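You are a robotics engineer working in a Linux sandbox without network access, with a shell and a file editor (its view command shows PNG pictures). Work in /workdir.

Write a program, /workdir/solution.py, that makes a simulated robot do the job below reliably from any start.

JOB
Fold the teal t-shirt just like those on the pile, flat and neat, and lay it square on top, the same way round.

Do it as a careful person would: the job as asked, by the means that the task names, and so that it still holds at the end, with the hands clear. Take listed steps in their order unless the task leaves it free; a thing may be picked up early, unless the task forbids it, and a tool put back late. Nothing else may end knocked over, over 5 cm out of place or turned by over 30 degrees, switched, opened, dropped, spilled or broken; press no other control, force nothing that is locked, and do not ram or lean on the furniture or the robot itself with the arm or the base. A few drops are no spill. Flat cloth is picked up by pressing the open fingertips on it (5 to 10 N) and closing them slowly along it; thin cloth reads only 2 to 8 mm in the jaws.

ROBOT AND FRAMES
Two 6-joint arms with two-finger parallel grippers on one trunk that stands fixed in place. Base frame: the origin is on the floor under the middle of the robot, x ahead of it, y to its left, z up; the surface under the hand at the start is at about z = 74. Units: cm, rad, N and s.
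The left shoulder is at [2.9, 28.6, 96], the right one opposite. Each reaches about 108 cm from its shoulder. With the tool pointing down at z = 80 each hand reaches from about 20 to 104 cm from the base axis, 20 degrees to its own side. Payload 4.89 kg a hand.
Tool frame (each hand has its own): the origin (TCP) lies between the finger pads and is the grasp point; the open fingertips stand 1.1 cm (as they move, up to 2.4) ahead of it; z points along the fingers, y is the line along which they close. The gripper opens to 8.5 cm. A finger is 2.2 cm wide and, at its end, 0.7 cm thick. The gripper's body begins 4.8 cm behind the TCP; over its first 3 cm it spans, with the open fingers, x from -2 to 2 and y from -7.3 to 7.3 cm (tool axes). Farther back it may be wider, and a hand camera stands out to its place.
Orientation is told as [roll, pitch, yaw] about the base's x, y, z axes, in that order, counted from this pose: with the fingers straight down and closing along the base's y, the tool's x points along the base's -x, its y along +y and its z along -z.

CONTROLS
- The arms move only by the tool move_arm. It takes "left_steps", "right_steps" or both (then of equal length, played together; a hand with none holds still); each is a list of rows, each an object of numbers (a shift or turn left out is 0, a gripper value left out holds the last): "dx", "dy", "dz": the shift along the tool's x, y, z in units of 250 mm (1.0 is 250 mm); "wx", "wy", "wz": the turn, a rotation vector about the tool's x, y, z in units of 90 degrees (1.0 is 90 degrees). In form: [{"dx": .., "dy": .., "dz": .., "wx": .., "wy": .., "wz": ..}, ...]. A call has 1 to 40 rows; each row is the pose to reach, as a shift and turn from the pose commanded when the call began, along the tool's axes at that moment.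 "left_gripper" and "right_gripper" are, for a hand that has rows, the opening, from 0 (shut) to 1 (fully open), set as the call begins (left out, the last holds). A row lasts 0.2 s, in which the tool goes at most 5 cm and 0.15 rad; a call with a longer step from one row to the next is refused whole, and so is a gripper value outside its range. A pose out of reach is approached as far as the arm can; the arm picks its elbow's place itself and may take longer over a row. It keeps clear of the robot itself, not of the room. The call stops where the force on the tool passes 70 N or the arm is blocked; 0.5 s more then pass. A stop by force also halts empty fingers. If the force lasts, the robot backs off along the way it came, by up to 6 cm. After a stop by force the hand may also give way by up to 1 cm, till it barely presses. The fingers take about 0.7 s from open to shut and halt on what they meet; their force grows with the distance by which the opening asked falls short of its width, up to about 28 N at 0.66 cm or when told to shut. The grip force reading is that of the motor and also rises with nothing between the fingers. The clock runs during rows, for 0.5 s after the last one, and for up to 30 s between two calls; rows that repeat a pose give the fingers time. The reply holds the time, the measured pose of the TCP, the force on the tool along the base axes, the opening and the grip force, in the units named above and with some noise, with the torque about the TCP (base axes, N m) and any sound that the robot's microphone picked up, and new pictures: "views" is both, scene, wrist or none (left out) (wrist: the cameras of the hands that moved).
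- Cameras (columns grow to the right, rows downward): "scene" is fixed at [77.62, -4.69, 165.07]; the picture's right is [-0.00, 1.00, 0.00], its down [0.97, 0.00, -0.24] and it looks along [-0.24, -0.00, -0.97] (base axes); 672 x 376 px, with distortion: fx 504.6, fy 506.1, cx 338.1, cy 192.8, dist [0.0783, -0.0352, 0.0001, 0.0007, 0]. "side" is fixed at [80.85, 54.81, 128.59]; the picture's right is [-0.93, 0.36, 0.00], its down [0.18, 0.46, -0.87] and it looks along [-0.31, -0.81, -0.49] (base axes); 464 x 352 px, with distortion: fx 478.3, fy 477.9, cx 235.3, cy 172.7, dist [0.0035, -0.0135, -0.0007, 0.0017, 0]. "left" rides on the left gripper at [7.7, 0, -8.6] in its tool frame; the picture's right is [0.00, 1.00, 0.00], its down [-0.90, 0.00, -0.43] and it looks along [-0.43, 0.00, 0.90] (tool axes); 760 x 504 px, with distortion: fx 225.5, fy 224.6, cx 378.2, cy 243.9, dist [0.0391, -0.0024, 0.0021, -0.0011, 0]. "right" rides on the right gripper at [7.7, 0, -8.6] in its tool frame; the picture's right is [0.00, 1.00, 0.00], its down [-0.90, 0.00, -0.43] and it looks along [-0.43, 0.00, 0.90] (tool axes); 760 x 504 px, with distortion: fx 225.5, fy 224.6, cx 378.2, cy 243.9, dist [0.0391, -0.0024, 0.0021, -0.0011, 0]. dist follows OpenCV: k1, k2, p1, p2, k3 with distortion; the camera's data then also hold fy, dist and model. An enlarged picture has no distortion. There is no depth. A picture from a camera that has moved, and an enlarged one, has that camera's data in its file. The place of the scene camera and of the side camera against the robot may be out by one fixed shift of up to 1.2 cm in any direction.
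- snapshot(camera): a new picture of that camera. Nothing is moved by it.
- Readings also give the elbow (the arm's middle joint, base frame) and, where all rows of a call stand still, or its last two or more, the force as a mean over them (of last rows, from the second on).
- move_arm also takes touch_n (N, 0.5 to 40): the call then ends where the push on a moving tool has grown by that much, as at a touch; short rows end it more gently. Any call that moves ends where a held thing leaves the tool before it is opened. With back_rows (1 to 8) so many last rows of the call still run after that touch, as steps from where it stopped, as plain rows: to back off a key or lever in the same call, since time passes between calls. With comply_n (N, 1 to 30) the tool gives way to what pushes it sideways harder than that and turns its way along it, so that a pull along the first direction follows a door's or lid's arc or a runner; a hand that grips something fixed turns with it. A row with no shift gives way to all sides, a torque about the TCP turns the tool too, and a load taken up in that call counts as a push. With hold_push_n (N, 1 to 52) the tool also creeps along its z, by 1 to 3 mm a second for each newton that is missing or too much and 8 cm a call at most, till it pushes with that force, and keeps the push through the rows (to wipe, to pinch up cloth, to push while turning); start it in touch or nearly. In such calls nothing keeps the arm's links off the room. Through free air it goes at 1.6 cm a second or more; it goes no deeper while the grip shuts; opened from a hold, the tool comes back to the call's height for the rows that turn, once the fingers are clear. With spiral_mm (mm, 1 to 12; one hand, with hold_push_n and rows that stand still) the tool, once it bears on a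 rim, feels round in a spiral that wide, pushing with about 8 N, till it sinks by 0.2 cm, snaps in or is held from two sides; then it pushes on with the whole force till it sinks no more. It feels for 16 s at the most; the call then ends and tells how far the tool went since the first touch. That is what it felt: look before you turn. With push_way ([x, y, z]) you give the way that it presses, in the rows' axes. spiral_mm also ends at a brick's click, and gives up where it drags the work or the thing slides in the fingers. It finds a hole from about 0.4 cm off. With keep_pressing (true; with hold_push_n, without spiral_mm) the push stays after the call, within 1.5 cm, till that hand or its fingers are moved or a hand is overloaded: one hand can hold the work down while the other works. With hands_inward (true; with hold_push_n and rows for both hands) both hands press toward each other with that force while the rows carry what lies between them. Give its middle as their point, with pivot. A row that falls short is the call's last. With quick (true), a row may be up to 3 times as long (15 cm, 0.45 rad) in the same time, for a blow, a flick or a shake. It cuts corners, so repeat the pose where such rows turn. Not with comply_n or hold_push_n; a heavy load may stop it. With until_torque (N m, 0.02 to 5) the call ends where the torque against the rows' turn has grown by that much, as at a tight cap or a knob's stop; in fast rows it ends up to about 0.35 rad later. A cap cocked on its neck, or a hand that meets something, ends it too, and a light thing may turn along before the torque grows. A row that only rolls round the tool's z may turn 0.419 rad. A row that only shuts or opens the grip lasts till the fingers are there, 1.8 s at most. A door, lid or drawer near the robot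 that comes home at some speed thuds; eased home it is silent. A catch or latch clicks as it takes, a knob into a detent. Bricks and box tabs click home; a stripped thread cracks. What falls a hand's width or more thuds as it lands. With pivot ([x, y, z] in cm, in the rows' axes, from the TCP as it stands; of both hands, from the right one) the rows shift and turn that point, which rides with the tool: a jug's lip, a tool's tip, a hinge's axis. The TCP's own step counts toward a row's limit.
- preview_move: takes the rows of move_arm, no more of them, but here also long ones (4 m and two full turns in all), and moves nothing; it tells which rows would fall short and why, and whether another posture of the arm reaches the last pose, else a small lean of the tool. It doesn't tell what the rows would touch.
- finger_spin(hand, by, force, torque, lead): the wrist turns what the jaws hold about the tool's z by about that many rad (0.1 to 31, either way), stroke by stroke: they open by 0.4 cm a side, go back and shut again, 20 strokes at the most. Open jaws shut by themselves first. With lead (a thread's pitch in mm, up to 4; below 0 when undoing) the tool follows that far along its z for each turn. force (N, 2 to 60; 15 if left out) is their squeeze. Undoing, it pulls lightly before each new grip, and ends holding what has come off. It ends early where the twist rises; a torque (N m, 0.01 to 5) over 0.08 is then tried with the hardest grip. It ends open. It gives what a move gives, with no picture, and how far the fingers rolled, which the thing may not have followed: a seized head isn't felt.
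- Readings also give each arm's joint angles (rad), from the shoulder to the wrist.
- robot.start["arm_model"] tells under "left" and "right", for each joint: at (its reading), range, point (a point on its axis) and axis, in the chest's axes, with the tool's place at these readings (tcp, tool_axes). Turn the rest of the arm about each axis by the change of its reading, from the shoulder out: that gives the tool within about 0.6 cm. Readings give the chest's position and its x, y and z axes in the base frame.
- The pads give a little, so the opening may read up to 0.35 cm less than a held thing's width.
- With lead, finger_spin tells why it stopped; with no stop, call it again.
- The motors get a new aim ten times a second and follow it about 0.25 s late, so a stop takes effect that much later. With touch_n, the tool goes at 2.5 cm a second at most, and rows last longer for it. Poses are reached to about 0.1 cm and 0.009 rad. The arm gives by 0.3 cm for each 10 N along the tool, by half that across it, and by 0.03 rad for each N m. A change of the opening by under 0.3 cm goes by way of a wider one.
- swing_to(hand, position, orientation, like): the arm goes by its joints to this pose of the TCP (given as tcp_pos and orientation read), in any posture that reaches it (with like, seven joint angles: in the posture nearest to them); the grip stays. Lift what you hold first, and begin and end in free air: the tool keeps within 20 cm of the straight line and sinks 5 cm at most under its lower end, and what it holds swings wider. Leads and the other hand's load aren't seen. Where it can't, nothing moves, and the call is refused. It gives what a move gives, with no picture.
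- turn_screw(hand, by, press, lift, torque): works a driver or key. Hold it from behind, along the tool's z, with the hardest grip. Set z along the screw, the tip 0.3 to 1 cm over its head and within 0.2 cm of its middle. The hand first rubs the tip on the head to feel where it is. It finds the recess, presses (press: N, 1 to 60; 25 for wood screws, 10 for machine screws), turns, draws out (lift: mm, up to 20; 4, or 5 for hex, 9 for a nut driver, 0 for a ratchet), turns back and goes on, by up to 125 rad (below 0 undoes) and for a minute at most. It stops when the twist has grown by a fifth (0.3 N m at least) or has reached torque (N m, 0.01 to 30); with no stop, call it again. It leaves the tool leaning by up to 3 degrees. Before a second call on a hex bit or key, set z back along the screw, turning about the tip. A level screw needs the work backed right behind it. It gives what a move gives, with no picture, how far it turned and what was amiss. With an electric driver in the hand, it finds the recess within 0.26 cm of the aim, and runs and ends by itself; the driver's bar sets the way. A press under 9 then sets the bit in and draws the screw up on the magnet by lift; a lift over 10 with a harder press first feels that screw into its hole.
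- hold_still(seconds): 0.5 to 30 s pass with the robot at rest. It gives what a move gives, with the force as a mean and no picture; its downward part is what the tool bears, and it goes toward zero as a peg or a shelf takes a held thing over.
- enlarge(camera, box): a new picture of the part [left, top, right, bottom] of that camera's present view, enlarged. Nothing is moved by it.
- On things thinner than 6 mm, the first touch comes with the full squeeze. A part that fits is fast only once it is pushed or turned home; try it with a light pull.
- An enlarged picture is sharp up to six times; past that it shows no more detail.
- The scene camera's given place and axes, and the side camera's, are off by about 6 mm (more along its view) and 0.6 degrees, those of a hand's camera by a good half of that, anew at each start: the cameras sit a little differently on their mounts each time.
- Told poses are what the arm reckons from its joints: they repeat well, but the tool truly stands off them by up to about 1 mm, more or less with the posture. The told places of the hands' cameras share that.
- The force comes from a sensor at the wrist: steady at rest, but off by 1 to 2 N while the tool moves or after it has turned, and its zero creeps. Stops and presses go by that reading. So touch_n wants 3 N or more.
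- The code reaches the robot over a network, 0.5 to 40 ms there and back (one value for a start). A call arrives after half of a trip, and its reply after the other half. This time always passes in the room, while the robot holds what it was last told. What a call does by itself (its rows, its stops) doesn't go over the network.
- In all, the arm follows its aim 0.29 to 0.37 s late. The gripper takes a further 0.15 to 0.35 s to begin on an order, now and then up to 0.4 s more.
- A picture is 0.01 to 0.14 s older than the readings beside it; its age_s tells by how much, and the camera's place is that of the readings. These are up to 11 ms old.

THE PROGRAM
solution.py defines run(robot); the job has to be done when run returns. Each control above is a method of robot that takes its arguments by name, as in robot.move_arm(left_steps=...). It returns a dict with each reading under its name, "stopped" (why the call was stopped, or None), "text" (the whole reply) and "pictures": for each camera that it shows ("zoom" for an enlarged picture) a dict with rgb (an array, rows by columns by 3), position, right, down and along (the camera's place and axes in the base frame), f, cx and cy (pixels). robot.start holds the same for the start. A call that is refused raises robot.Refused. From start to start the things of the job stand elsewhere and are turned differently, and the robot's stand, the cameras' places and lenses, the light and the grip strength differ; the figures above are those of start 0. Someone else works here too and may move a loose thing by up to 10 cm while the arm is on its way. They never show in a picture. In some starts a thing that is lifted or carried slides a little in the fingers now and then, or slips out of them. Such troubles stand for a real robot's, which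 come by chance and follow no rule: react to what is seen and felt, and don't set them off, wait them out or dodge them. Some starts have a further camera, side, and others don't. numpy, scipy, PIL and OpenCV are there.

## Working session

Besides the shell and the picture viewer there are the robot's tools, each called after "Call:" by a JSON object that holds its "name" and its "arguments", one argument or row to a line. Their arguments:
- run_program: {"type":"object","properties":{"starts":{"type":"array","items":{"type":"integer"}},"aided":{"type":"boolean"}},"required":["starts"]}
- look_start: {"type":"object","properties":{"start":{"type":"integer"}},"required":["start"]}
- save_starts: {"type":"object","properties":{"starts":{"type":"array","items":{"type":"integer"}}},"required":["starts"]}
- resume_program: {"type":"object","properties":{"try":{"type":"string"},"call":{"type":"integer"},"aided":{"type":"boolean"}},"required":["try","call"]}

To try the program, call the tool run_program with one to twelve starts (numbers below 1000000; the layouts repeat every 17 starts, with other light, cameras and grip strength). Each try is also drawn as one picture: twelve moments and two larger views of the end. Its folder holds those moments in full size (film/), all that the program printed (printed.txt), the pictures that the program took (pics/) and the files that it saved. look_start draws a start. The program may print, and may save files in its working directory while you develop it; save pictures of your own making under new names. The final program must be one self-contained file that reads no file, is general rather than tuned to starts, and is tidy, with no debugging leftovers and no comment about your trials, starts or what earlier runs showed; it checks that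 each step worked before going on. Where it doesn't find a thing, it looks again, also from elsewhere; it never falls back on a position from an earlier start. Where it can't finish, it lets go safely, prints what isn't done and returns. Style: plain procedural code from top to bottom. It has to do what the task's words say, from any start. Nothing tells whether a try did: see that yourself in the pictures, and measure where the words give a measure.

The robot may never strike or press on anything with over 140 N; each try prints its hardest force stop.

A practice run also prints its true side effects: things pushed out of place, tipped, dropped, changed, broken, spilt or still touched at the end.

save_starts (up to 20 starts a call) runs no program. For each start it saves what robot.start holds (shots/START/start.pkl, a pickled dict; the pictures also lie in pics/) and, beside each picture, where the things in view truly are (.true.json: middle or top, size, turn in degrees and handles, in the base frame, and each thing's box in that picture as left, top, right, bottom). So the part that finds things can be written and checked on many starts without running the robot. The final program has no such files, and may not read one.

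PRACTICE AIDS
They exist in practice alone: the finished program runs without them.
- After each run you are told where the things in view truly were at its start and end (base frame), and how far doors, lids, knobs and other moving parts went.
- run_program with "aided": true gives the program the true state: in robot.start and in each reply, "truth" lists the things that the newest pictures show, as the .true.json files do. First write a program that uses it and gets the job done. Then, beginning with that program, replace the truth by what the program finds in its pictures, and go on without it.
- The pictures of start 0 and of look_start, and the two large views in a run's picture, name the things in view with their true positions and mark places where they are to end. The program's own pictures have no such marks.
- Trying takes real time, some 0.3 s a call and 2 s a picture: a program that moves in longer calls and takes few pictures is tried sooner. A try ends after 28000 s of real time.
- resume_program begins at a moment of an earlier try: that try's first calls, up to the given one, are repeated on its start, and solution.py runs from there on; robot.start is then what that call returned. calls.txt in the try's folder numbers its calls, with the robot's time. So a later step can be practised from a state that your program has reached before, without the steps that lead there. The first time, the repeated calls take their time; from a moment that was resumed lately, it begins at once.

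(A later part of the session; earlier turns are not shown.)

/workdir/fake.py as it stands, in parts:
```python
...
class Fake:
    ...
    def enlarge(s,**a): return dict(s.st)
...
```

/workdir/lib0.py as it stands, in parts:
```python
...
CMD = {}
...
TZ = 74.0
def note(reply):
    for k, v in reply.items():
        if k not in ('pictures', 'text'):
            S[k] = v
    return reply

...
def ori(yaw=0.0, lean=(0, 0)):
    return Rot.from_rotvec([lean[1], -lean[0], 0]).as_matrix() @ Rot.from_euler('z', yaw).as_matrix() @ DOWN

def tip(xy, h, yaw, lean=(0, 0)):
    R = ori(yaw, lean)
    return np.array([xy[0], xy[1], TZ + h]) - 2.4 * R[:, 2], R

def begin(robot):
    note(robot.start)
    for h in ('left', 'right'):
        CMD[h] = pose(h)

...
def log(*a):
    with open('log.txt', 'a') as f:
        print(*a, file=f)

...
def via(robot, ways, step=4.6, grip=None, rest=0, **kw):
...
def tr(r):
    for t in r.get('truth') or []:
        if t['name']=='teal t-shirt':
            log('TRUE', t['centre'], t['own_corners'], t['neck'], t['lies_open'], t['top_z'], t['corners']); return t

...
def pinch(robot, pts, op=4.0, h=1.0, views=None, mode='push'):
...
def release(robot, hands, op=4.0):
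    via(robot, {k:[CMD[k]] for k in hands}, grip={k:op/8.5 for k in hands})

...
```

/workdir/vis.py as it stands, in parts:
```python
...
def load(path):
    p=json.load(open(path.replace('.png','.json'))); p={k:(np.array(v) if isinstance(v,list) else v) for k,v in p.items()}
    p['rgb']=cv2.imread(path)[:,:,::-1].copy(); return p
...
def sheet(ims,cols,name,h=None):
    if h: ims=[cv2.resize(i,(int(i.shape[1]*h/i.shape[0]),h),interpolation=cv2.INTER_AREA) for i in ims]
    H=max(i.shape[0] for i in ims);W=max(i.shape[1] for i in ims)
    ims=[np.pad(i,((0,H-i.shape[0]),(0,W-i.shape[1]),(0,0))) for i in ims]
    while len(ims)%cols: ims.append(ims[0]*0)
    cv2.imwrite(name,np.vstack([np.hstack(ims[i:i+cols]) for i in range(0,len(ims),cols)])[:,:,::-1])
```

View /workdir/tmp/a.png

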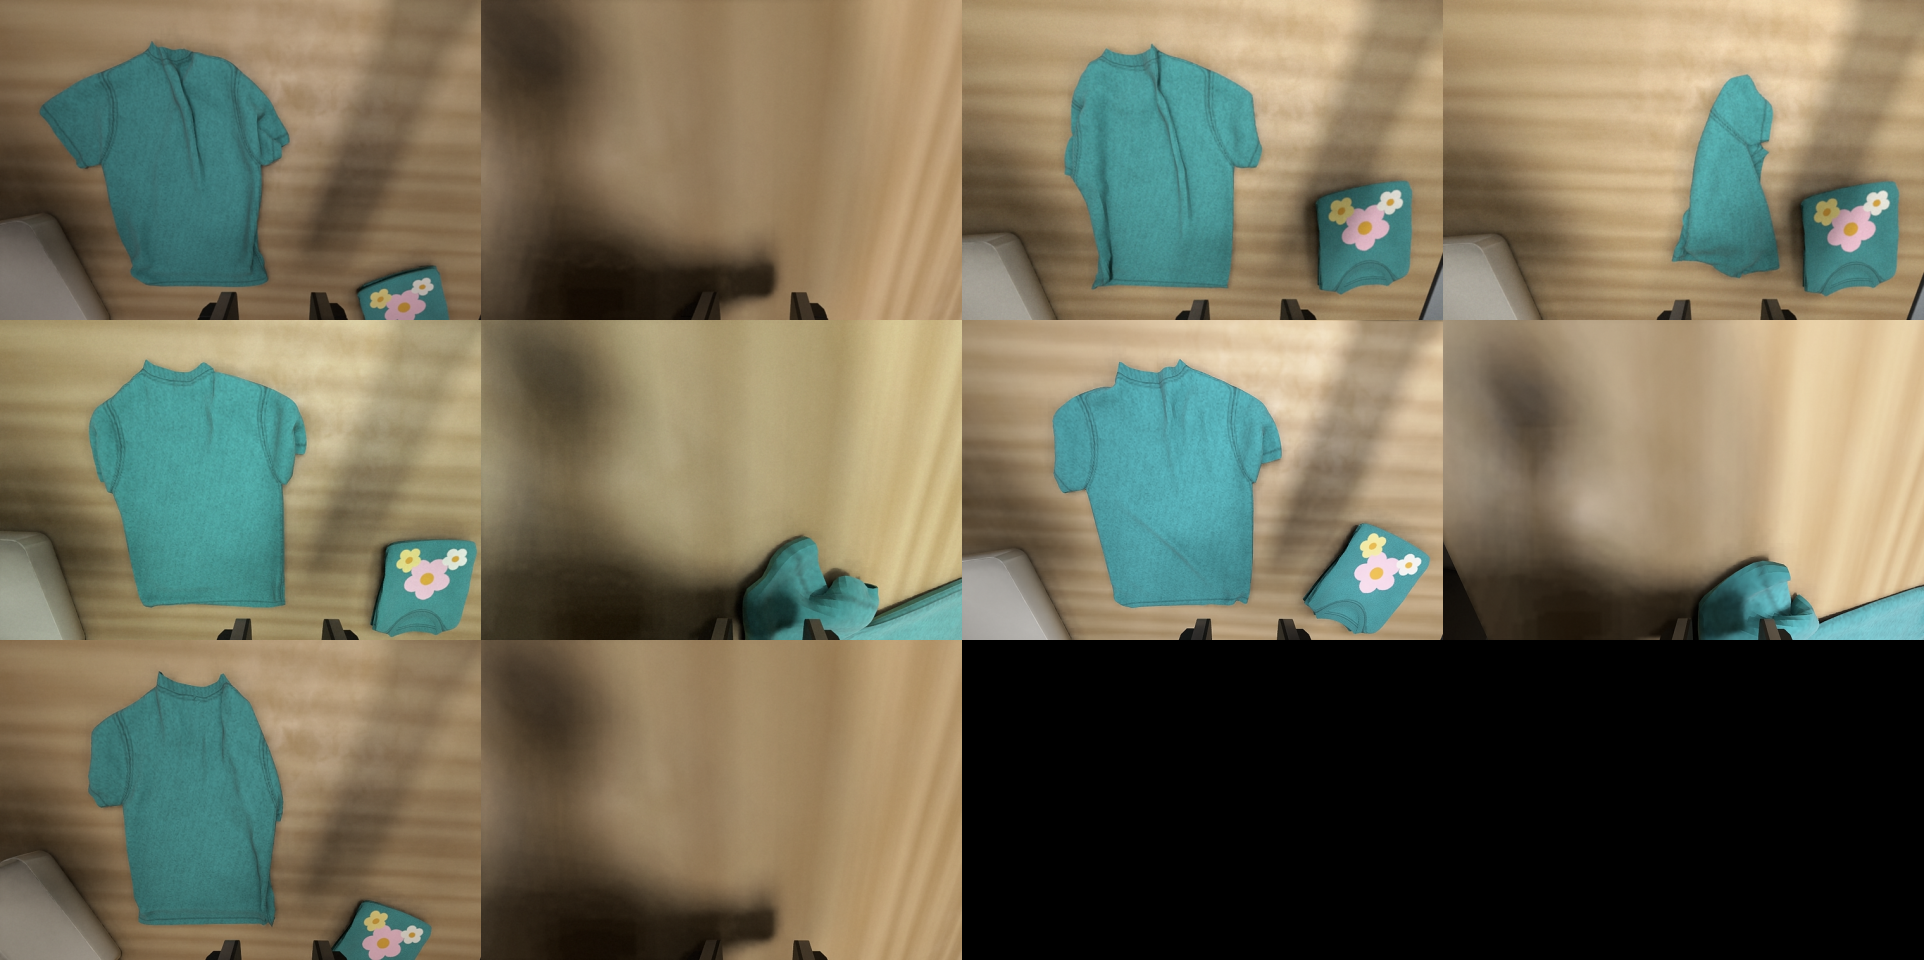

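```bash
cd /workdir; ls runs/006_start5/film runs/006_start5/pics | tr '\n' ' '; cat runs/006_start5/calls.txt | tr '\n' ';'; python3 - <<'E'
import cv2,glob,numpy as np
from vis import *
ims=[]
for r,s in (('006',1),('006',2),('006',5),('006',7),('006',9),('005',1)):
    for h in ('left','right'):
        for f in sorted(glob.glob(f'runs/{r}_start{s}/pics/02[4-9]_{h}.png'))[:1]:
            im=cv2.imread(f)[:,:,::-1].copy(); cv2.putText(im,f[5:],(10,30),0,0.8,(255,0,0),2); ims.append(im)
sheet(ims,4,'tmp/a.png',h=320)
E
```

```text
runs/006_start5/film: 00_0s.png 01_18s.png 02_39s.png 03_51s.png 04_61s.png 05_83s.png 06_91s.png 07_105s.png 08_114s.png 09_129s.png 10_145s.png 11_155s.png  runs/006_start5/pics: 000_left.json 000_left.png 000_right.json 000_right.png 000_scene.json 000_scene.png 000_side.json 000_side.png 001_left.json 001_left.png 001_right.json 001_right.png 009_right.json 009_right.png 019_left.json 019_left.png 019_right.json 019_right.png 019_scene.json 019_scene.png 026_left.json 026_left.png 026_right.json 026_right.png 030_left.json 030_left.png 030_right.json 030_right.png 030_scene.json 030_scene.png 031_zoom.json 031_zoom.png 042_left.json 042_left.png 042_right.json 042_right.png 042_scene.json 042_scene.png 043_zoom.json 043_zoom.png 051_left.json 051_left.png 051_right.json 051_right.png 051_scene.json 051_scene.png 059_left.json 059_left.png 059_right.json 059_right.png 059_scene.json 059_scene.png 066_left.json 066_left.png 066_right.json 066_right.png 066_scene.json 066_scene.png 072_scene.json 072_scene.png 073_right.json 073_right.png 074_left.json 074_left.png 074_scene.json 074_scene.png 078_left.json 078_left.png 078_right.json 078_right.png 078_scene.json 078_scene.png 079_zoom.json 079_zoom.png 1 1.7 s move_arm;2 4.1 s move_arm;3 5.0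 s move_arm;4 10.7 s move_arm;5 15.2 s move_arm;6 18.3 s move_arm;7 19.9 s move_arm;8 22.0 s move_arm;9 22.9 s move_arm;10 25.4 s move_arm;11 28.3 s move_arm;12 30.4 s move_arm;13 33.7 s move_arm;14 35.2 s move_arm;15 38.5 s move_arm;16 43.7 s move_arm;17 44.6 s move_arm;18 46.5 s move_arm;19 50.6 s move_arm;20 51.8 s move_arm;21 56.4 s move_arm;22 57.9 s move_arm;23 61.4 s move_arm;24 61.5 s enlarge;25 65.0 s move_arm;26 65.9 s move_arm;27 71.6 s move_arm;28 74.7 s move_arm;29 77.0 s move_arm;30 81.6 s move_arm;31 82.9 s move_arm;32 83.8 s move_arm;33 83.9 s enlarge;34 87.6 s move_arm;35 88.5 s move_arm;36 91.0 s move_arm;37 95.0 s move_arm;38 96.5 s move_arm;39 99.4 s move_arm;40 102.5 s move_arm;41 103.4 s move_arm;42 105.4 s move_arm;43 109.4 s move_arm;44 110.9 s move_arm;45 113.9 s move_arm;46 117.4 s move_arm;47 118.3 s move_arm;48 120.8 s move_arm;49 123.3 s move_arm;50 124.8 s move_arm;51 128.6 s move_arm;52 130.4 s move_arm;53 134.5 s move_arm;54 137.6 s move_arm;55 140.8 s move_arm;56 140.8 s snapshot;57 140.8 s snapshot;58 145.3 s move_arm;59 149.3 s move_arm;60 150.6 s move_arm;61 151.9 s move_arm;62 155.0 s move_arm;63 155.1 s enlarge;
```

View /workdir/tmp/a.png

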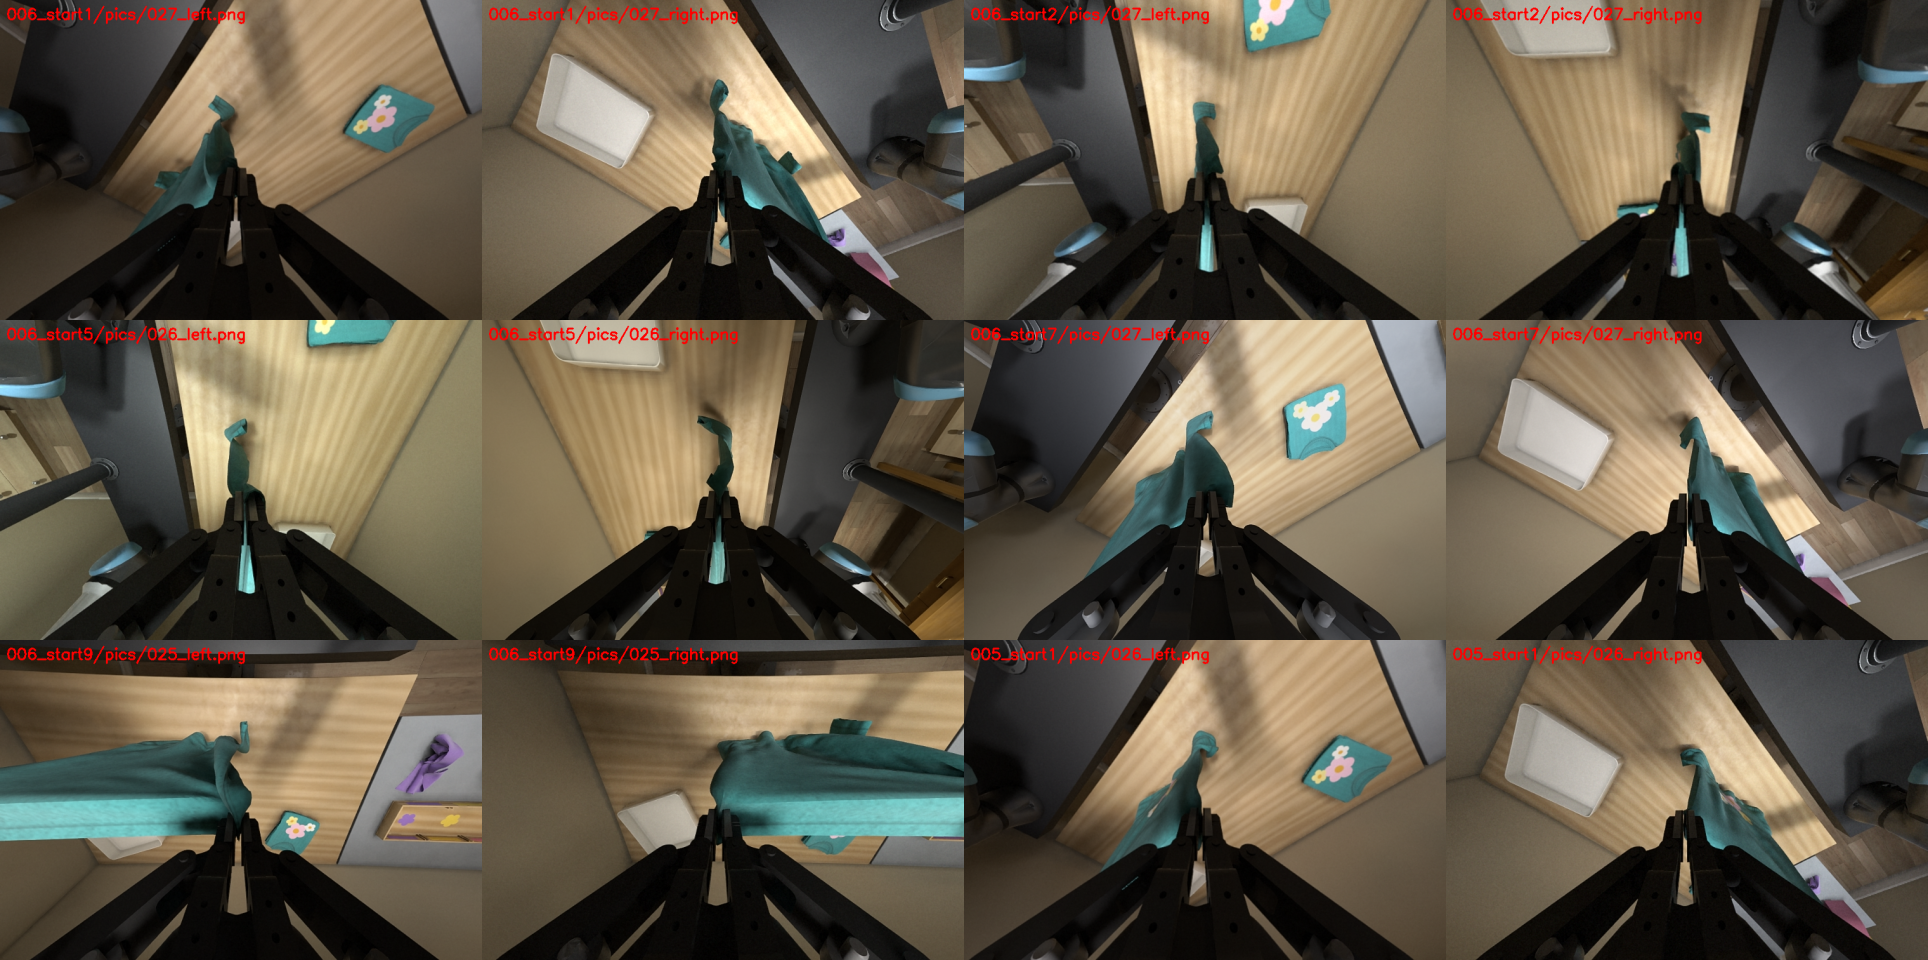

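View /workdir/runs/006_start5/film.png

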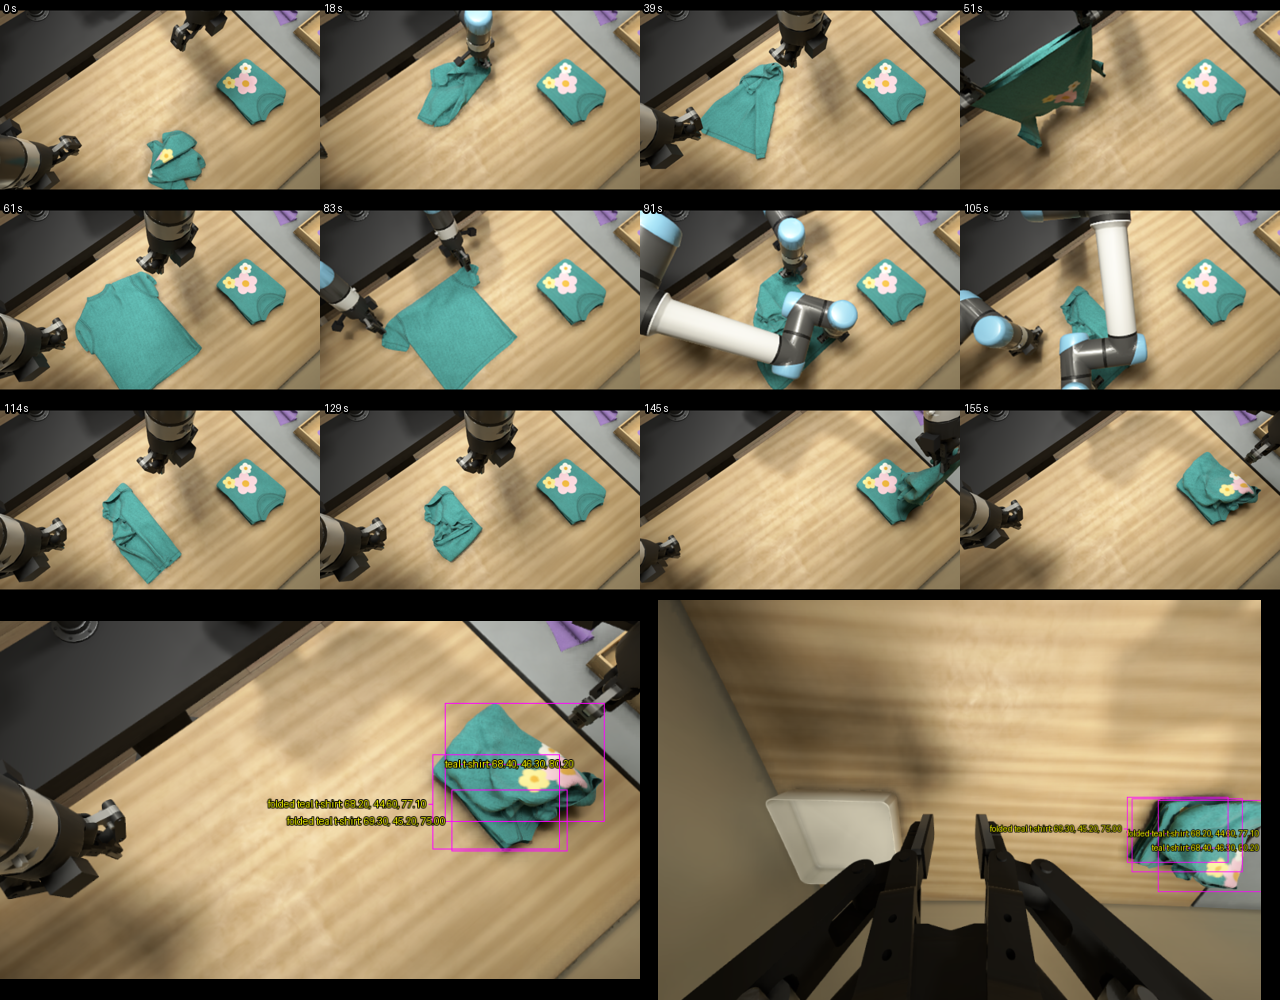

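```bash
cd /workdir; cp exp.py tmp/exp006.py; cat > lib1.py <<'E'
import os, json
RES=4; X0,X1,Y0,Y1=15,105,-50,70
GX,GY=np.meshgrid(X0+np.arange((X1-X0)*RES)/RES,Y0+np.arange((Y1-Y0)*RES)/RES,indexing='ij')
SG={'left':1,'right':-1}
Q=np.pi/2
def unit(v):
    v=np.array(v[:2],float); return v/np.linalg.norm(v)
def along(v, near=0.0):
    a=np.arctan2(v[1],v[0])-np.pi/2
    return near+(a-near+np.pi/2)%np.pi-np.pi/2
def both(f):
    return {'left':f(1),'right':f(-1)}
def project(p,P):
    d=np.asarray(P,float)-np.array(p['position'])
    z=np.maximum(d@np.array(p['along']),1e-3)
    x=d@np.array(p['right'])/z; y=d@np.array(p['down'])/z
    k1,k2,p1,p2,k3=p['dist'] if p.get('dist') is not None else np.zeros(5)
    r2=np.minimum(x*x+y*y,5); g=1+k1*r2+k2*r2*r2+k3*r2**3
    u=x*g+2*p1*x*y+p2*(r2+2*x*x); v=y*g+p1*(r2+2*y*y)+2*p2*x*y
    return np.stack([u*p['f']+p['cx'],v*(p.get('fy') or p['f'])+p['cy']],-1)
def topview(p,z=TZ+0.3):
    uv=np.clip(project(p,np.stack([GX,GY,GX*0+z],-1)),-99,2000).astype(np.float32)
    rgb=cv2.remap(np.ascontiguousarray(p['rgb']),uv[...,0],uv[...,1],cv2.INTER_LINEAR).astype(np.float32)
    u,v=uv[...,0],uv[...,1]
    ok=(u>1)&(u<758)&(v>1)&(v<np.minimum(502,278+0.6*np.maximum(0,abs(u-380)-95)))
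    return rgb,ok
def tealness(rgb):
    return (rgb[...,1]-rgb[...,0])/(rgb[...,1]+rgb[...,0]+12)
def shirt_mask(r,near):
    s=0;n=0
    for h in SG:
        if h in r['pictures']:
            rgb,ok=topview(r['pictures'][h]); s=s+tealness(rgb)*ok; n=n+ok
    m=(s/np.maximum(n,1)>0.13).astype(np.uint8)
    m=cv2.morphologyEx(m,cv2.MORPH_OPEN,np.ones((3,3),np.uint8))
    cs=[c for c in cv2.findContours(m,cv2.RETR_EXTERNAL,cv2.CHAIN_APPROX_NONE)[0] if cv2.contourArea(c)>60*RES*RES]
    xy=lambda c: c[:,0,::-1]/RES+[X0,Y0]
    c=min(cs,key=lambda c:np.linalg.norm(xy(c).mean(0)-near[:2]))
    out=np.zeros_like(m); cv2.drawContours(out,[c],-1,1,-1)
    return out>0,xy(c)
def variant():
    vs=json.load(open('/workdir/tmp/variants.json'))
    for i,v in enumerate(vs):
        try: os.mkdir('/tmp/variant_%s_%d'%(vs[0].get('id'),i))
        except OSError: continue
        log('variant',v); print('variant',v); return v
def look(robot, x=52, z=116, y=0):
    w={}
    for k,s in SG.items():
        p,R=CMD[k]
        w[k]=[(p+[0,0,7] if p[2]<90 else p,None),([x,y+15*s,z],ori())]
    return via(robot,w,views='wrist')
def frame(t):
    oc=np.array(t['own_corners'])[:,:2]
    hm=(oc[0]+oc[1])/2; u=unit(np.array(t['neck'][:2])-hm); e=np.array([u[1],-u[0]]); e*=np.sign(e[1])
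    L=np.linalg.norm(np.array(t['neck'][:2])-hm)+1.2
    return oc,hm,u,e,L
def foldpath(p,q,yaw,lean,hf=0.75,h0=1.0):
    p,q=np.array(p),np.array(q); d=np.linalg.norm(q-p)/2; v=unit(q-p)
    out=[]
    for t in np.linspace(0,1,9)[1:]:
        a=t*np.pi
        s=(1-np.cos(a))/2*0.5+t*0.5
        out.append(tip(p+(q-p)*s, hf*d*np.sin(a)+h0*t, yaw, -v*lean*t))
    return out
E
cat > exp.py <<'E'
def shoulders(robot,r,t,a,hook,ln=0.5):
    oc,hm,u,e,L=frame(t)
    m,c=shirt_mask(r,np.array(t['centre']))
    A,B=(c-hm)@e,(c-hm)@u
    pts={}
    for h,s in SG.items():
        aa=min(a,(A*s)[B>33].max()-1.5)
        pts[h]=hm+e*aa*s+u*(B[abs(A-aa*s)<0.5].max()-1.2); log(h,aa,(pts[h]-hm)@u)
    a1=along(u,Q)-np.pi; ys={'left':a1,'right':a1+np.pi}
    pinch(robot,{h:(pts[h],ys[h]) for h in SG},op=3.5,mode='pos')
    w=np.linalg.norm(pts['left']-pts['right'])/2-0.5
    via(robot,both(lambda s:[tip((44,w*s),20,-Q*s),tip((64,w*s),40,-Q*s,(0.2,0))]),rest=1)
    r=via(robot,both(lambda s:[tip((64,(w+3)*s),40,-Q*s,(0.2,0))]),touch_n=3,views='both'); tr(r)
    w=CMD['left'][0][1]-0.3
    T=lambda x,h,l:(lambda s: tip((x,w*s),h,-Q*s,(l,0)))
    path=[T(77,38,0.35),T(68,27,0.35),T(44,6.5,ln)]+([T(44+hook*0.7,3,ln),T(44+hook,0.5,ln)] if hook else [])+[T(37,0.4,ln)]
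    via(robot,both(lambda s:[f(s) for f in path]),step=3.5)
    release(robot,SG,3.5)
    r=look(robot); return r,tr(r)

def run(robot):
    begin(robot)
    v=variant()
    r=robot.start; t=tr(r)
    r,t=shoulders(robot,r,t,v['a'],v['hook'])
    robot.enlarge(camera='left',box=[120,0,560,290])
E
cat lib0.py lib1.py exp.py > solution.py
echo '[{"id":"a","a":15,"hook":7},{"a":12,"hook":5},{"a":15,"hook":7}]' > tmp/variants.json
cat > tmp/mk.py <<'E'
import sys,ast; sys.path.insert(0,'/workdir')
import vis, numpy as np, glob
def reply(d,n):
    return {'pictures':{h:vis.load(f'/workdir/runs/{d}/pics/{n:03d}_{h}.png') for h in ('left','right') if glob.glob(f'/workdir/runs/{d}/pics/{n:03d}_{h}.png')}}
E
cd tmp; python3 - <<'E'
import mk, solution as s, fake, numpy as np, json
r=mk.reply('006_start5',30)
m,c=s.shirt_mask(r,np.array([50,0])); print(m.sum()/16,c.min(0),c.max(0))
T=[dict(name='teal t-shirt',centre=[51,0,75],own_corners=[[72.3, 15.5, 74.9], [72.3, -13.3, 74.5], [45.6, -16.5, 74.1], [41.1, 18.8, 74.1]],neck=[31.6,-.5,74],lies_open=1,top_z=76,corners=[])]
f=fake.Fake(5,lambda s:T); f.start['pictures']=r['pictures']; f.start['truth']=T
s.variant=lambda:{'a':15,'hook':7}
s.run(f); print(f.st['clock'])
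E
grep -n "" ../runs/006_start7/calls.txt | sed -n 20,26p
```

```text
1326.875 [ 30.5 -17.5] [73.25 19.5 ]
18.4
20:20 56.1 s move_arm
21:21 60.5 s move_arm
22:22 62.7 s move_arm
23:23 65.5 s move_arm
24:24 65.5 s enlarge
25:25 68.9 s move_arm
26:26 69.7 s move_arm
```

Call:
{"name": "resume_program", "arguments": {
  "try": "006_start5",
  "call": 23,
  "aided": true
}}

```text
start 5: the program ran to its end; ended at 86 s after 9 calls; force stops 0; side effects: none; picture: runs/007_start5/film.png
truly, at the start (base frame, cm): teal t-shirt middle [69.3, 5.8, 76.2], its own corners (two of the hem, then the upper outer ends) [[74.4, 6.5, 74.5], [72.6, 5.6, 74.2], [65.5, 11.5, 74.1], [77.7, -2.0, 74.1]], the middle of its top edge [64.5, 1.4, 74.2], 23% lying open; folded teal t-shirt middle [68.2, 44.6, 77.1], turned -87.0 degrees; folded teal t-shirt middle [69.3, 45.2, 75.0], turned -89.0 degrees
truly, at the end (base frame, cm): teal t-shirt middle [45.3, 0.5, 74.7], its own corners (two of the hem, then the upper outer ends) [[66.2, 15.3, 74.8], [65.7, -13.8, 74.5], [35.1, -20.8, 74.1], [33.7, 22.3, 74.8]], the middle of its top edge [32.0, 0.2, 74.2], 78% lying open
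variant {'id': 'a', 'a': 15, 'hook': 7}
```

Call:
{"name": "resume_program", "arguments": {
  "try": "006_start5",
  "call": 23,
  "aided": true
}}

```text
start 5: the program ran to its end; ended at 88 s after 9 calls; force stops 0; side effects: none; picture: runs/008_start5/film.png
truly, at the start (base frame, cm): teal t-shirt middle [69.3, 5.8, 76.2], its own corners (two of the hem, then the upper outer ends) [[74.4, 6.5, 74.5], [72.6, 5.6, 74.2], [65.5, 11.5, 74.1], [77.7, -2.0, 74.1]], the middle of its top edge [64.5, 1.4, 74.2], 23% lying open; folded teal t-shirt middle [68.2, 44.6, 77.1], turned -87.0 degrees; folded teal t-shirt middle [69.3, 45.2, 75.0], turned -89.0 degrees
truly, at the end (base frame, cm): teal t-shirt middle [57.2, 13.6, 75.7], its own corners (two of the hem, then the upper outer ends) [[64.6, 19.4, 75.5], [66.9, 14.2, 74.4], [65.4, 4.0, 74.7], [42.6, 19.5, 74.1]], the middle of its top edge [45.6, 11.0, 74.2], 37% lying open
variant {'a': 12, 'hook': 5}
```

```bash
cd /workdir; ls -l --time-style=full-iso runs/00[789]*/ | cut -c30-
```

```text
595 1970-01-01 00:00:00.000000000 +0000 calls.txt
096 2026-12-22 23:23:19.019840789 +0000 film
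044 1970-01-01 00:00:00.000000000 +0000 film.png
955 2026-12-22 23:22:52.855142418 +0000 log.txt
096 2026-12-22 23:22:54.381883320 +0000 pics
 40 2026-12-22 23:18:17.754743031 +0000 printed.txt
786 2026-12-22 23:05:41.810729888 +0000 solution.py



595 1970-01-01 00:00:00.000000000 +0000 calls.txt
096 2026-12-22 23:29:26.959856308 +0000 film
601 1970-01-01 00:00:00.000000000 +0000 film.png
929 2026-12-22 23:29:01.213259768 +0000 log.txt
096 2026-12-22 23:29:02.957024776 +0000 pics
 29 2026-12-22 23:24:19.002651496 +0000 printed.txt
786 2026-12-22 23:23:57.976834427 +0000 solution.py
```

```bash
cd /workdir; cut -c1-250 runs/007_start5/log.txt; cut -c1-250 runs/008_start5/log.txt; cat runs/008_start5/calls.txt | tail -12; python3 - <<'E'
import cv2,glob,numpy as np
from vis import *
ims=[]
for r in ('007','008'):
    d=f'runs/{r}_start5/'
    ims+=[cv2.imread(f)[:,:,::-1] for f in sorted(glob.glob(d+'pics/*zoom*.png'))[-1:]+sorted(glob.glob(d+'pics/*scene.png'))[-1:]+sorted(glob.glob(d+'film/*.png'))[-3:-2]]
sheet(ims,3,'tmp/a.png',h=380)
E
```

```text
variant {'id': 'a', 'a': 15, 'hook': 7}
TRUE [51.0, 0.3, 74.6] [[72.3, 15.5, 74.9], [72.3, -13.3, 74.5], [45.6, -16.5, 74.1], [41.1, 18.8, 74.1]] [31.6, -0.5, 74.2] 0.86 77.7 [[36.0, 17.3, 76.6], [36.6, -15.0, 74.3], [72.6, -14.8, 75.1], [72.6, 16.2, 74.3]]
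left 15 36.55388483105616
right 15 35.204804037786346
t=65.0 real 8  ('left', [35.16, 14.7, 77.38], [-0.5, 0.8, 0.9], 3.51, 0.4) ('right', [37.73, -15.26, 77.42], [0.9, -0.5, 0.1], 3.48, 0.0)
t=65.9 real 8  ('left', [35.25, 14.64, 76.51], [0.4, -0.2, 8.2], 3.56, 0.6) ('right', [37.71, -15.3, 76.48], [0.0, 0.3, 6.9], 3.51, 0.3)
t=67.4 real 24  ('left', [35.35, 14.68, 76.63], [2.3, 0.5, 12.3], 0.27, 22.0) ('right', [37.83, -15.24, 76.58], [0.9, -1.1, 14.7], 0.27, 22.7)
t=70.8 real 45  ('left', [63.6, 14.53, 116.31], [-0.1, -0.1, 0.1], 0.27, 22.3) ('right', [63.57, -14.45, 116.29], [0.5, 0.0, -0.7], 0.24, 22.9)
t=73.0 real 26 stopped in row 1 (left hand): the force on the tool changed by as much ('left', [63.53, 17.37, 116.37], [-0.1, -2.0, -0.4], 0.27, 22.6) ('right', [63.57, -17.27, 116.26], [-0.1, 2.4, 0.1], 0.24, 22.6)
TRUE [64.4, 0.2, 100.4] [[67.6, 12.2, 78.4], [68.0, -13.4, 78.9], [63.7, -19.6, 107.1], [64.6, 23.4, 109.3]] [60.6, 0.1, 113.9] 0.16 115.9 [[62.4, 21.2, 106.0], [59.3, -17.8, 105.1], [64.6, -19.5, 110.5], [65.8, 23.4, 108.2]]
t=79.1 real 87  ('left', [36.1, 17.17, 76.86], [5.0, -3.3, 13.9], 0.27, 22.9) ('right', [36.11, -17.15, 76.86], [3.1, 0.8, 10.9], 0.24, 22.7)
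t=82.1 real 50  ('left', [36.1, 17.13, 77.09], [0.5, -1.0, 3.4], 3.65, 0.1) ('right', [36.15, -17.11, 77.11], [0.0, 0.3, 2.4], 3.67, 0.1)
t=85.6 real 26  ('left', [52.06, 14.99, 115.92], [-3.9, -4.2, 1.5], 3.48, 0.1) ('right', [52.02, -15.05, 116.0], [1.4, -2.3, 0.9], 3.56, 0.0)
TRUE [45.3, 0.5, 74.7] [[66.2, 15.3, 74.8], [65.7, -13.8, 74.5], [35.1, -20.8, 74.1], [33.7, 22.3, 74.8]] [32.0, 0.2, 74.2] 0.78 77.9 [[34.2, 22.9, 75.1], [34.2, -21.3, 74.5], [65.6, -15.1, 75.2], [66.6, 16.1, 74.2]]
variant {'a': 12, 'hook': 5}
TRUE [51.0, 0.3, 74.6] [[72.3, 15.5, 74.9], [72.3, -13.3, 74.5], [45.6, -16.5, 74.1], [41.1, 18.8, 74.1]] [31.6, -0.5, 74.2] 0.86 77.7 [[36.0, 17.3, 76.6], [36.6, -15.0, 74.3], [72.6, -14.8, 75.1], [72.6, 16.2, 74.3]]
left 12 37.67095809936877
right 12 36.60544205882444
t=65.0 real 9  ('left', [34.21, 11.63, 77.43], [-0.7, 0.7, 0.9], 3.51, 0.1) ('right', [36.16, -12.33, 77.42], [0.6, -0.9, -0.1], 3.48, 0.0)
t=65.9 real 11  ('left', [34.25, 11.62, 76.47], [0.0, 0.1, 6.7], 3.56, 0.4) ('right', [36.22, -12.34, 76.47], [-0.3, -1.1, 5.5], 3.51, 0.0)
t=71.6 real 96  ('left', [34.31, 11.63, 76.59], [0.6, 1.8, 12.2], 0.24, 22.0) ('right', [36.27, -12.27, 76.59], [2.7, -0.1, 10.7], 0.57, 4.7)
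t=75.0 real 39  ('left', [63.59, 11.52, 116.33], [0.0, -0.5, 0.3], 0.24, 22.3) ('right', [63.56, -11.47, 116.29], [0.0, -0.3, -1.2], 0.49, 3.5)
t=77.2 real 27 stopped in row 1 (right hand): the held thing left the tool; the comma ('left', [63.54, 14.49, 116.3], [-0.4, 0.4, -0.6], 0.24, 22.7) ('right', [63.59, -14.47, 116.26], [0.2, 0.6, 0.4], 0.0, 18.7)
TRUE [63.8, 17.1, 91.2] [[63.9, 24.3, 77.3], [67.2, 15.4, 74.5], [60.4, 14.7, 78.6], [68.8, 22.6, 107.5]] [59.1, 13.8, 104.9] 0.13 115.1 [[56.1, 21.2, 77.3], [65.7, 8.5, 79.1], [72.8, 20.7, 77.6], [56.0, 24.8, 74.3]]
t=83.1 real 72  ('left', [35.88, 14.1, 76.57], [0.8, -0.5, 1.3], 0.24, 22.8) ('right', [35.87, -14.17, 76.58], [-0.2, -0.7, 0.5], 0.0, 18.6)
t=84.6 real 18  ('left', [35.89, 14.1, 76.55], [1.5, -1.0, 3.1], 3.65, 0.1) ('right', [35.87, -14.16, 76.63], [1.1, 0.4, 1.9], 3.59, 0.1)
t=88.1 real 11  ('left', [52.01, 15.0, 115.96], [-3.9, -3.4, 1.0], 3.51, 0.1) ('right', [52.02, -14.99, 115.99], [2.2, -1.8, 0.4], 3.48, 0.0)
TRUE [57.2, 13.6, 75.7] [[64.6, 19.4, 75.5], [66.9, 14.2, 74.4], [65.4, 4.0, 74.7], [42.6, 19.5, 74.1]] [45.6, 11.0, 74.2] 0.37 80.2 [[38.3, 10.0, 75.5], [68.0, 1.4, 74.6], [72.0, 20.4, 75.9], [37.9, 19.9, 75.0]]
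21 56.4 s move_arm
22 57.9 s move_arm
23 61.4 s move_arm
24 65.0 s move_arm
25 65.9 s move_arm
26 71.6 s move_arm
27 75.0 s move_arm
28 77.2 s move_arm
29 83.1 s move_arm
30 84.6 s move_arm
31 88.1 s move_arm
32 88.2 s enlarge
```

View /workdir/tmp/a.png

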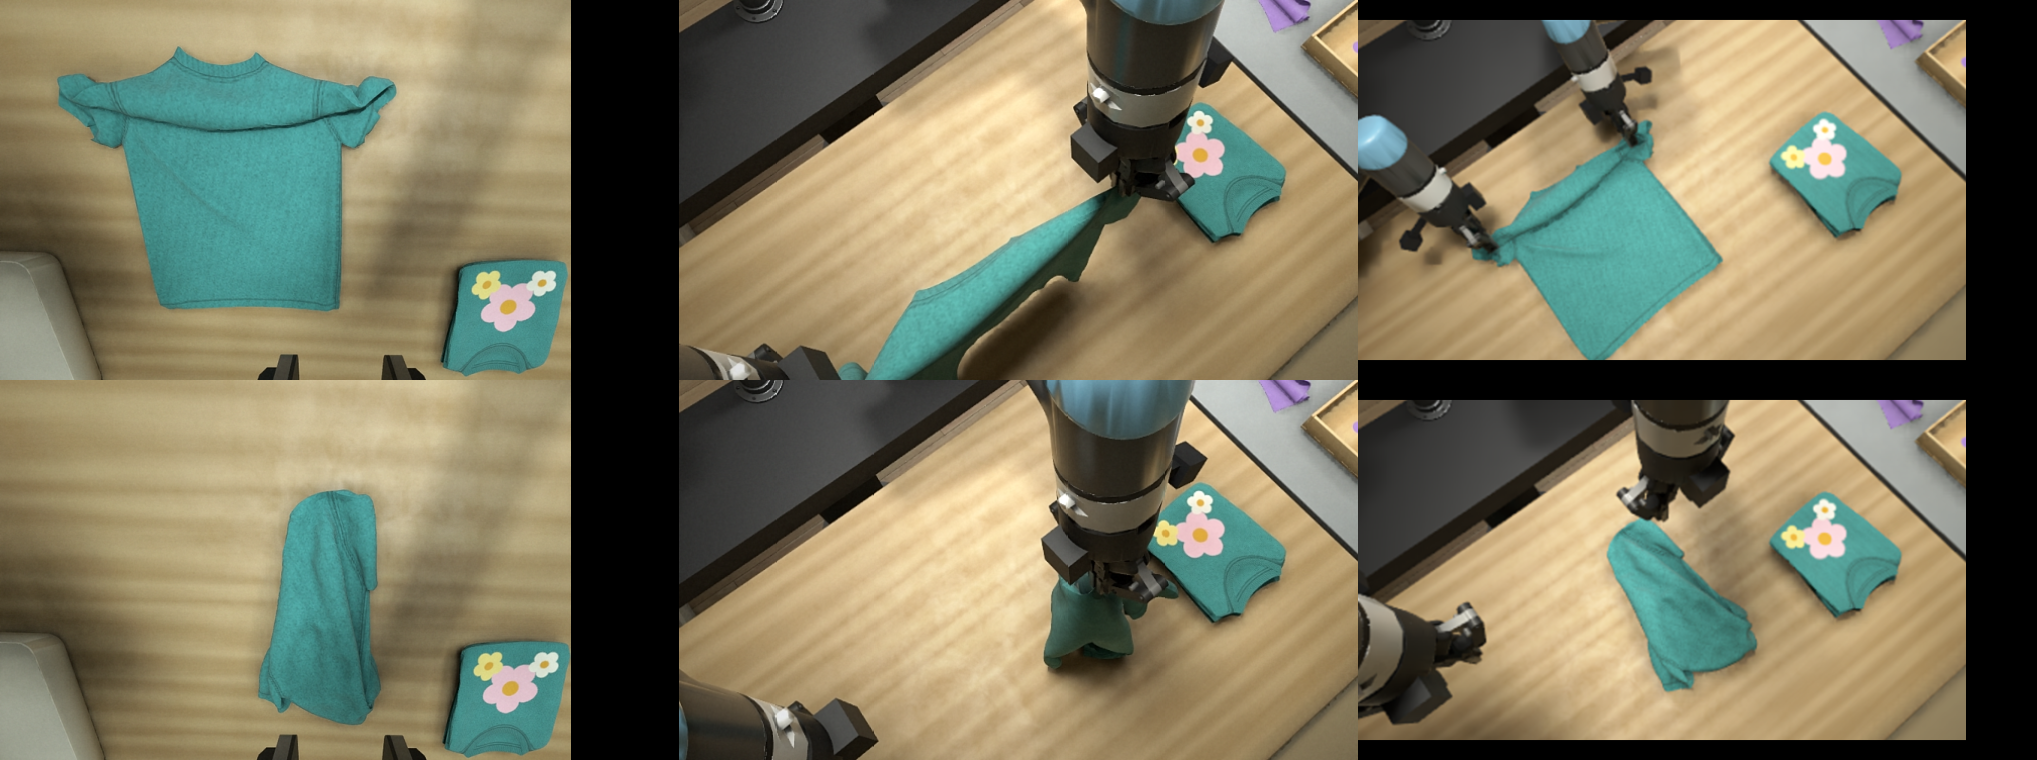

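```bash
cd /workdir; cat > exp.py <<'E'
def shoulders(robot,r,t,a,ln=0.5):
    oc,hm,u,e,L=frame(t)
    m,c=shirt_mask(r,np.array(t['centre']))
    A,B=(c-hm)@e,(c-hm)@u
    pts={}
    for h,s in SG.items():
        aa=min(a,(A*s)[B>33].max()-1.5)
        pts[h]=hm+e*aa*s+u*(B[abs(A-aa*s)<0.5].max()-1.2); log(h,aa,(pts[h]-hm)@u)
    a1=along(u,Q)-np.pi; ys={'left':a1,'right':a1+np.pi}
    pinch(robot,{h:(pts[h],ys[h]) for h in SG},op=3.5,mode='pos')
    w=np.linalg.norm(pts['left']-pts['right'])/2-0.5
    d=-np.sign(u[0]); x0=(pts['left'][0]+pts['right'][0])/2
    X=lambda x: 51+d*x
    via(robot,both(lambda s:[tip((x0+d*6,w*s),20,-Q*s),tip((X(-9),w*s),40,-Q*s)]),rest=1,grip={h:0 for h in SG})
    r=via(robot,both(lambda s:[tip((X(-9),(w+2)*s),40,-Q*s)]),touch_n=3,views='both'); tr(r)
    w=CMD['left'][0][1]-0.3
    T=lambda x,h,l:(lambda s: tip((X(x),w*s),h,-Q*s,(-d*l,0)))
    path=[T(-24,37,-0.3),T(-15,27,-0.2),T(10,4,ln),T(14,0.9,ln)]
    via(robot,both(lambda s:[f(s) for f in path]),step=3.5)
    release(robot,SG,3.5)
    r=look(robot); return r,tr(r)

def run(robot):
    begin(robot)
    v=variant()
    r=robot.start; t=tr(r)
    r,t=shoulders(robot,r,t,v['a'])
    robot.enlarge(camera='left',box=[120,0,560,290])
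E
cat lib0.py lib1.py exp.py > solution.py
echo '[{"id":"b","a":13}]' > tmp/variants.json
cat > tmp/d1.py <<'E'
import mk, solution as s, fake, numpy as np, json
r=mk.reply('006_start5',30)
T=[dict(name='teal t-shirt',centre=[51,0,75],own_corners=[[72.3, 15.5, 74.9], [72.3, -13.3, 74.5], [45.6, -16.5, 74.1], [41.1, 18.8, 74.1]],neck=[31.6,-.5,74],lies_open=1,top_z=76,corners=[])]
f=fake.Fake(5,lambda s:T); f.start['pictures']=r['pictures']; f.start['truth']=T
s.variant=lambda:json.load(open('variants.json'))[0]
s.run(f); print(f.st['clock'])
E
cd tmp; python3 d1.py
```

```text
17.0
```

Call:
{"name": "resume_program", "arguments": {
  "try": "006_start5",
  "call": 23,
  "aided": true
}}

```text
start 5: the program ran to its end; ended at 82 s after 9 calls; force stops 0; side effects: none; picture: runs/009_start5/film.png
truly, at the start (base frame, cm): teal t-shirt middle [69.3, 5.8, 76.2], its own corners (two of the hem, then the upper outer ends) [[74.4, 6.5, 74.5], [72.6, 5.6, 74.2], [65.5, 11.5, 74.1], [77.7, -2.0, 74.1]], the middle of its top edge [64.5, 1.4, 74.2], 23% lying open; folded teal t-shirt middle [68.2, 44.6, 77.1], turned -87.0 degrees; folded teal t-shirt middle [69.3, 45.2, 75.0], turned -89.0 degrees
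truly, at the end (base frame, cm): teal t-shirt middle [50.3, -0.2, 74.5], its own corners (two of the hem, then the upper outer ends) [[34.9, 13.0, 74.4], [34.1, -14.6, 75.0], [58.6, -16.5, 74.1], [59.9, 23.9, 75.0]], the middle of its top edge [70.1, 0.4, 74.3], 87% lying open
variant {'id': 'b', 'a': 13}
```

```bash
cd /workdir; cut -c1-250 runs/009_start5/log.txt; cat > last.py <<'E'
import cv2,glob,sys,numpy as np
from vis import *
ims=[]
for r in sys.argv[1].split(','):
    d=glob.glob(f'runs/{r}*')[0]+'/'
    fs=sorted(f for k in (sys.argv[2].split(',') if len(sys.argv)>2 else ('zoom','scene')) for f in glob.glob(d+f'pics/*{k}.png') if '/000_' not in f)
    for f in fs:
        im=cv2.imread(f)[:,:,::-1].copy(); cv2.putText(im,f[5:].replace('pics/',''),(10,30),0,0.8,(255,0,0),2); ims.append(im)
sheet(ims,min(len(ims),3 if len(ims)<7 else 4),'tmp/a.png',h=340 if len(ims)<7 else 260)
E
python3 last.py 009
```

```text
variant {'id': 'b', 'a': 13}
TRUE [51.0, 0.3, 74.6] [[72.3, 15.5, 74.9], [72.3, -13.3, 74.5], [45.6, -16.5, 74.1], [41.1, 18.8, 74.1]] [31.6, -0.5, 74.2] 0.86 77.7 [[36.0, 17.3, 76.6], [36.6, -15.0, 74.3], [72.6, -14.8, 75.1], [72.6, 16.2, 74.3]]
left 13 37.381869357953796
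right 13 36.37527586343037
t=65.0 real 9  ('left', [34.46, 12.66, 77.43], [-0.7, 0.7, 0.9], 3.51, 0.1) ('right', [36.44, -13.32, 77.41], [0.7, -0.8, 0.0], 3.48, 0.0)
t=65.9 real 12  ('left', [34.53, 12.65, 76.48], [-0.2, 0.7, 5.9], 3.56, 0.2) ('right', [36.52, -13.31, 76.45], [0.1, -1.5, 6.9], 3.56, 0.3)
t=67.4 real 25  ('left', [34.61, 12.59, 76.59], [2.1, 0.5, 11.0], 0.24, 22.0) ('right', [36.49, -13.28, 76.58], [0.9, -1.1, 11.2], 0.27, 23.1)
t=70.4 real 38  ('left', [42.02, 12.48, 116.39], [-0.5, 0.8, 0.0], 0.24, 22.8) ('right', [42.06, -12.48, 116.38], [0.5, 0.1, -0.6], 0.27, 23.1)
t=71.9 real 21  ('left', [42.01, 14.46, 116.4], [-0.4, -1.0, 0.3], 0.24, 22.8) ('right', [42.07, -14.48, 116.34], [0.0, 0.7, -0.5], 0.27, 23.6)
TRUE [42.2, -0.2, 98.7] [[45.3, 12.8, 76.4], [44.4, -14.6, 76.9], [44.5, -19.9, 106.8], [38.3, 21.7, 107.6]] [39.1, 0.0, 114.5] 0.15 115.4 [[38.1, 21.8, 106.4], [40.0, -19.7, 103.0], [45.5, -19.4, 105.6], [43.0, 19.4, 101.0]]
t=77.0 real 57  ('left', [66.14, 14.27, 77.03], [-1.5, 0.6, -0.6], 0.24, 22.2) ('right', [66.13, -14.14, 76.97], [-1.1, -0.2, 0.7], 0.27, 22.8)
t=78.7 real 21  ('left', [66.12, 14.28, 77.07], [-2.2, 0.6, 1.7], 3.51, 0.1) ('right', [66.13, -14.14, 77.02], [-0.2, -0.2, 2.6], 3.48, 0.1)
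t=82.2 real 19  ('left', [52.02, 14.97, 116.0], [-2.8, -4.2, 1.4], 3.56, 0.1) ('right', [52.03, -15.01, 116.02], [1.3, -3.3, 0.3], 3.48, 0.0)
TRUE [50.3, -0.2, 74.5] [[34.9, 13.0, 74.4], [34.1, -14.6, 75.0], [58.6, -16.5, 74.1], [59.9, 23.9, 75.0]] [70.1, 0.4, 74.3] 0.87 76.4 [[31.5, 14.5, 75.1], [32.8, -17.3, 75.1], [64.5, -17.4, 74.3], [59.9, 23.9, 75.0]]
```

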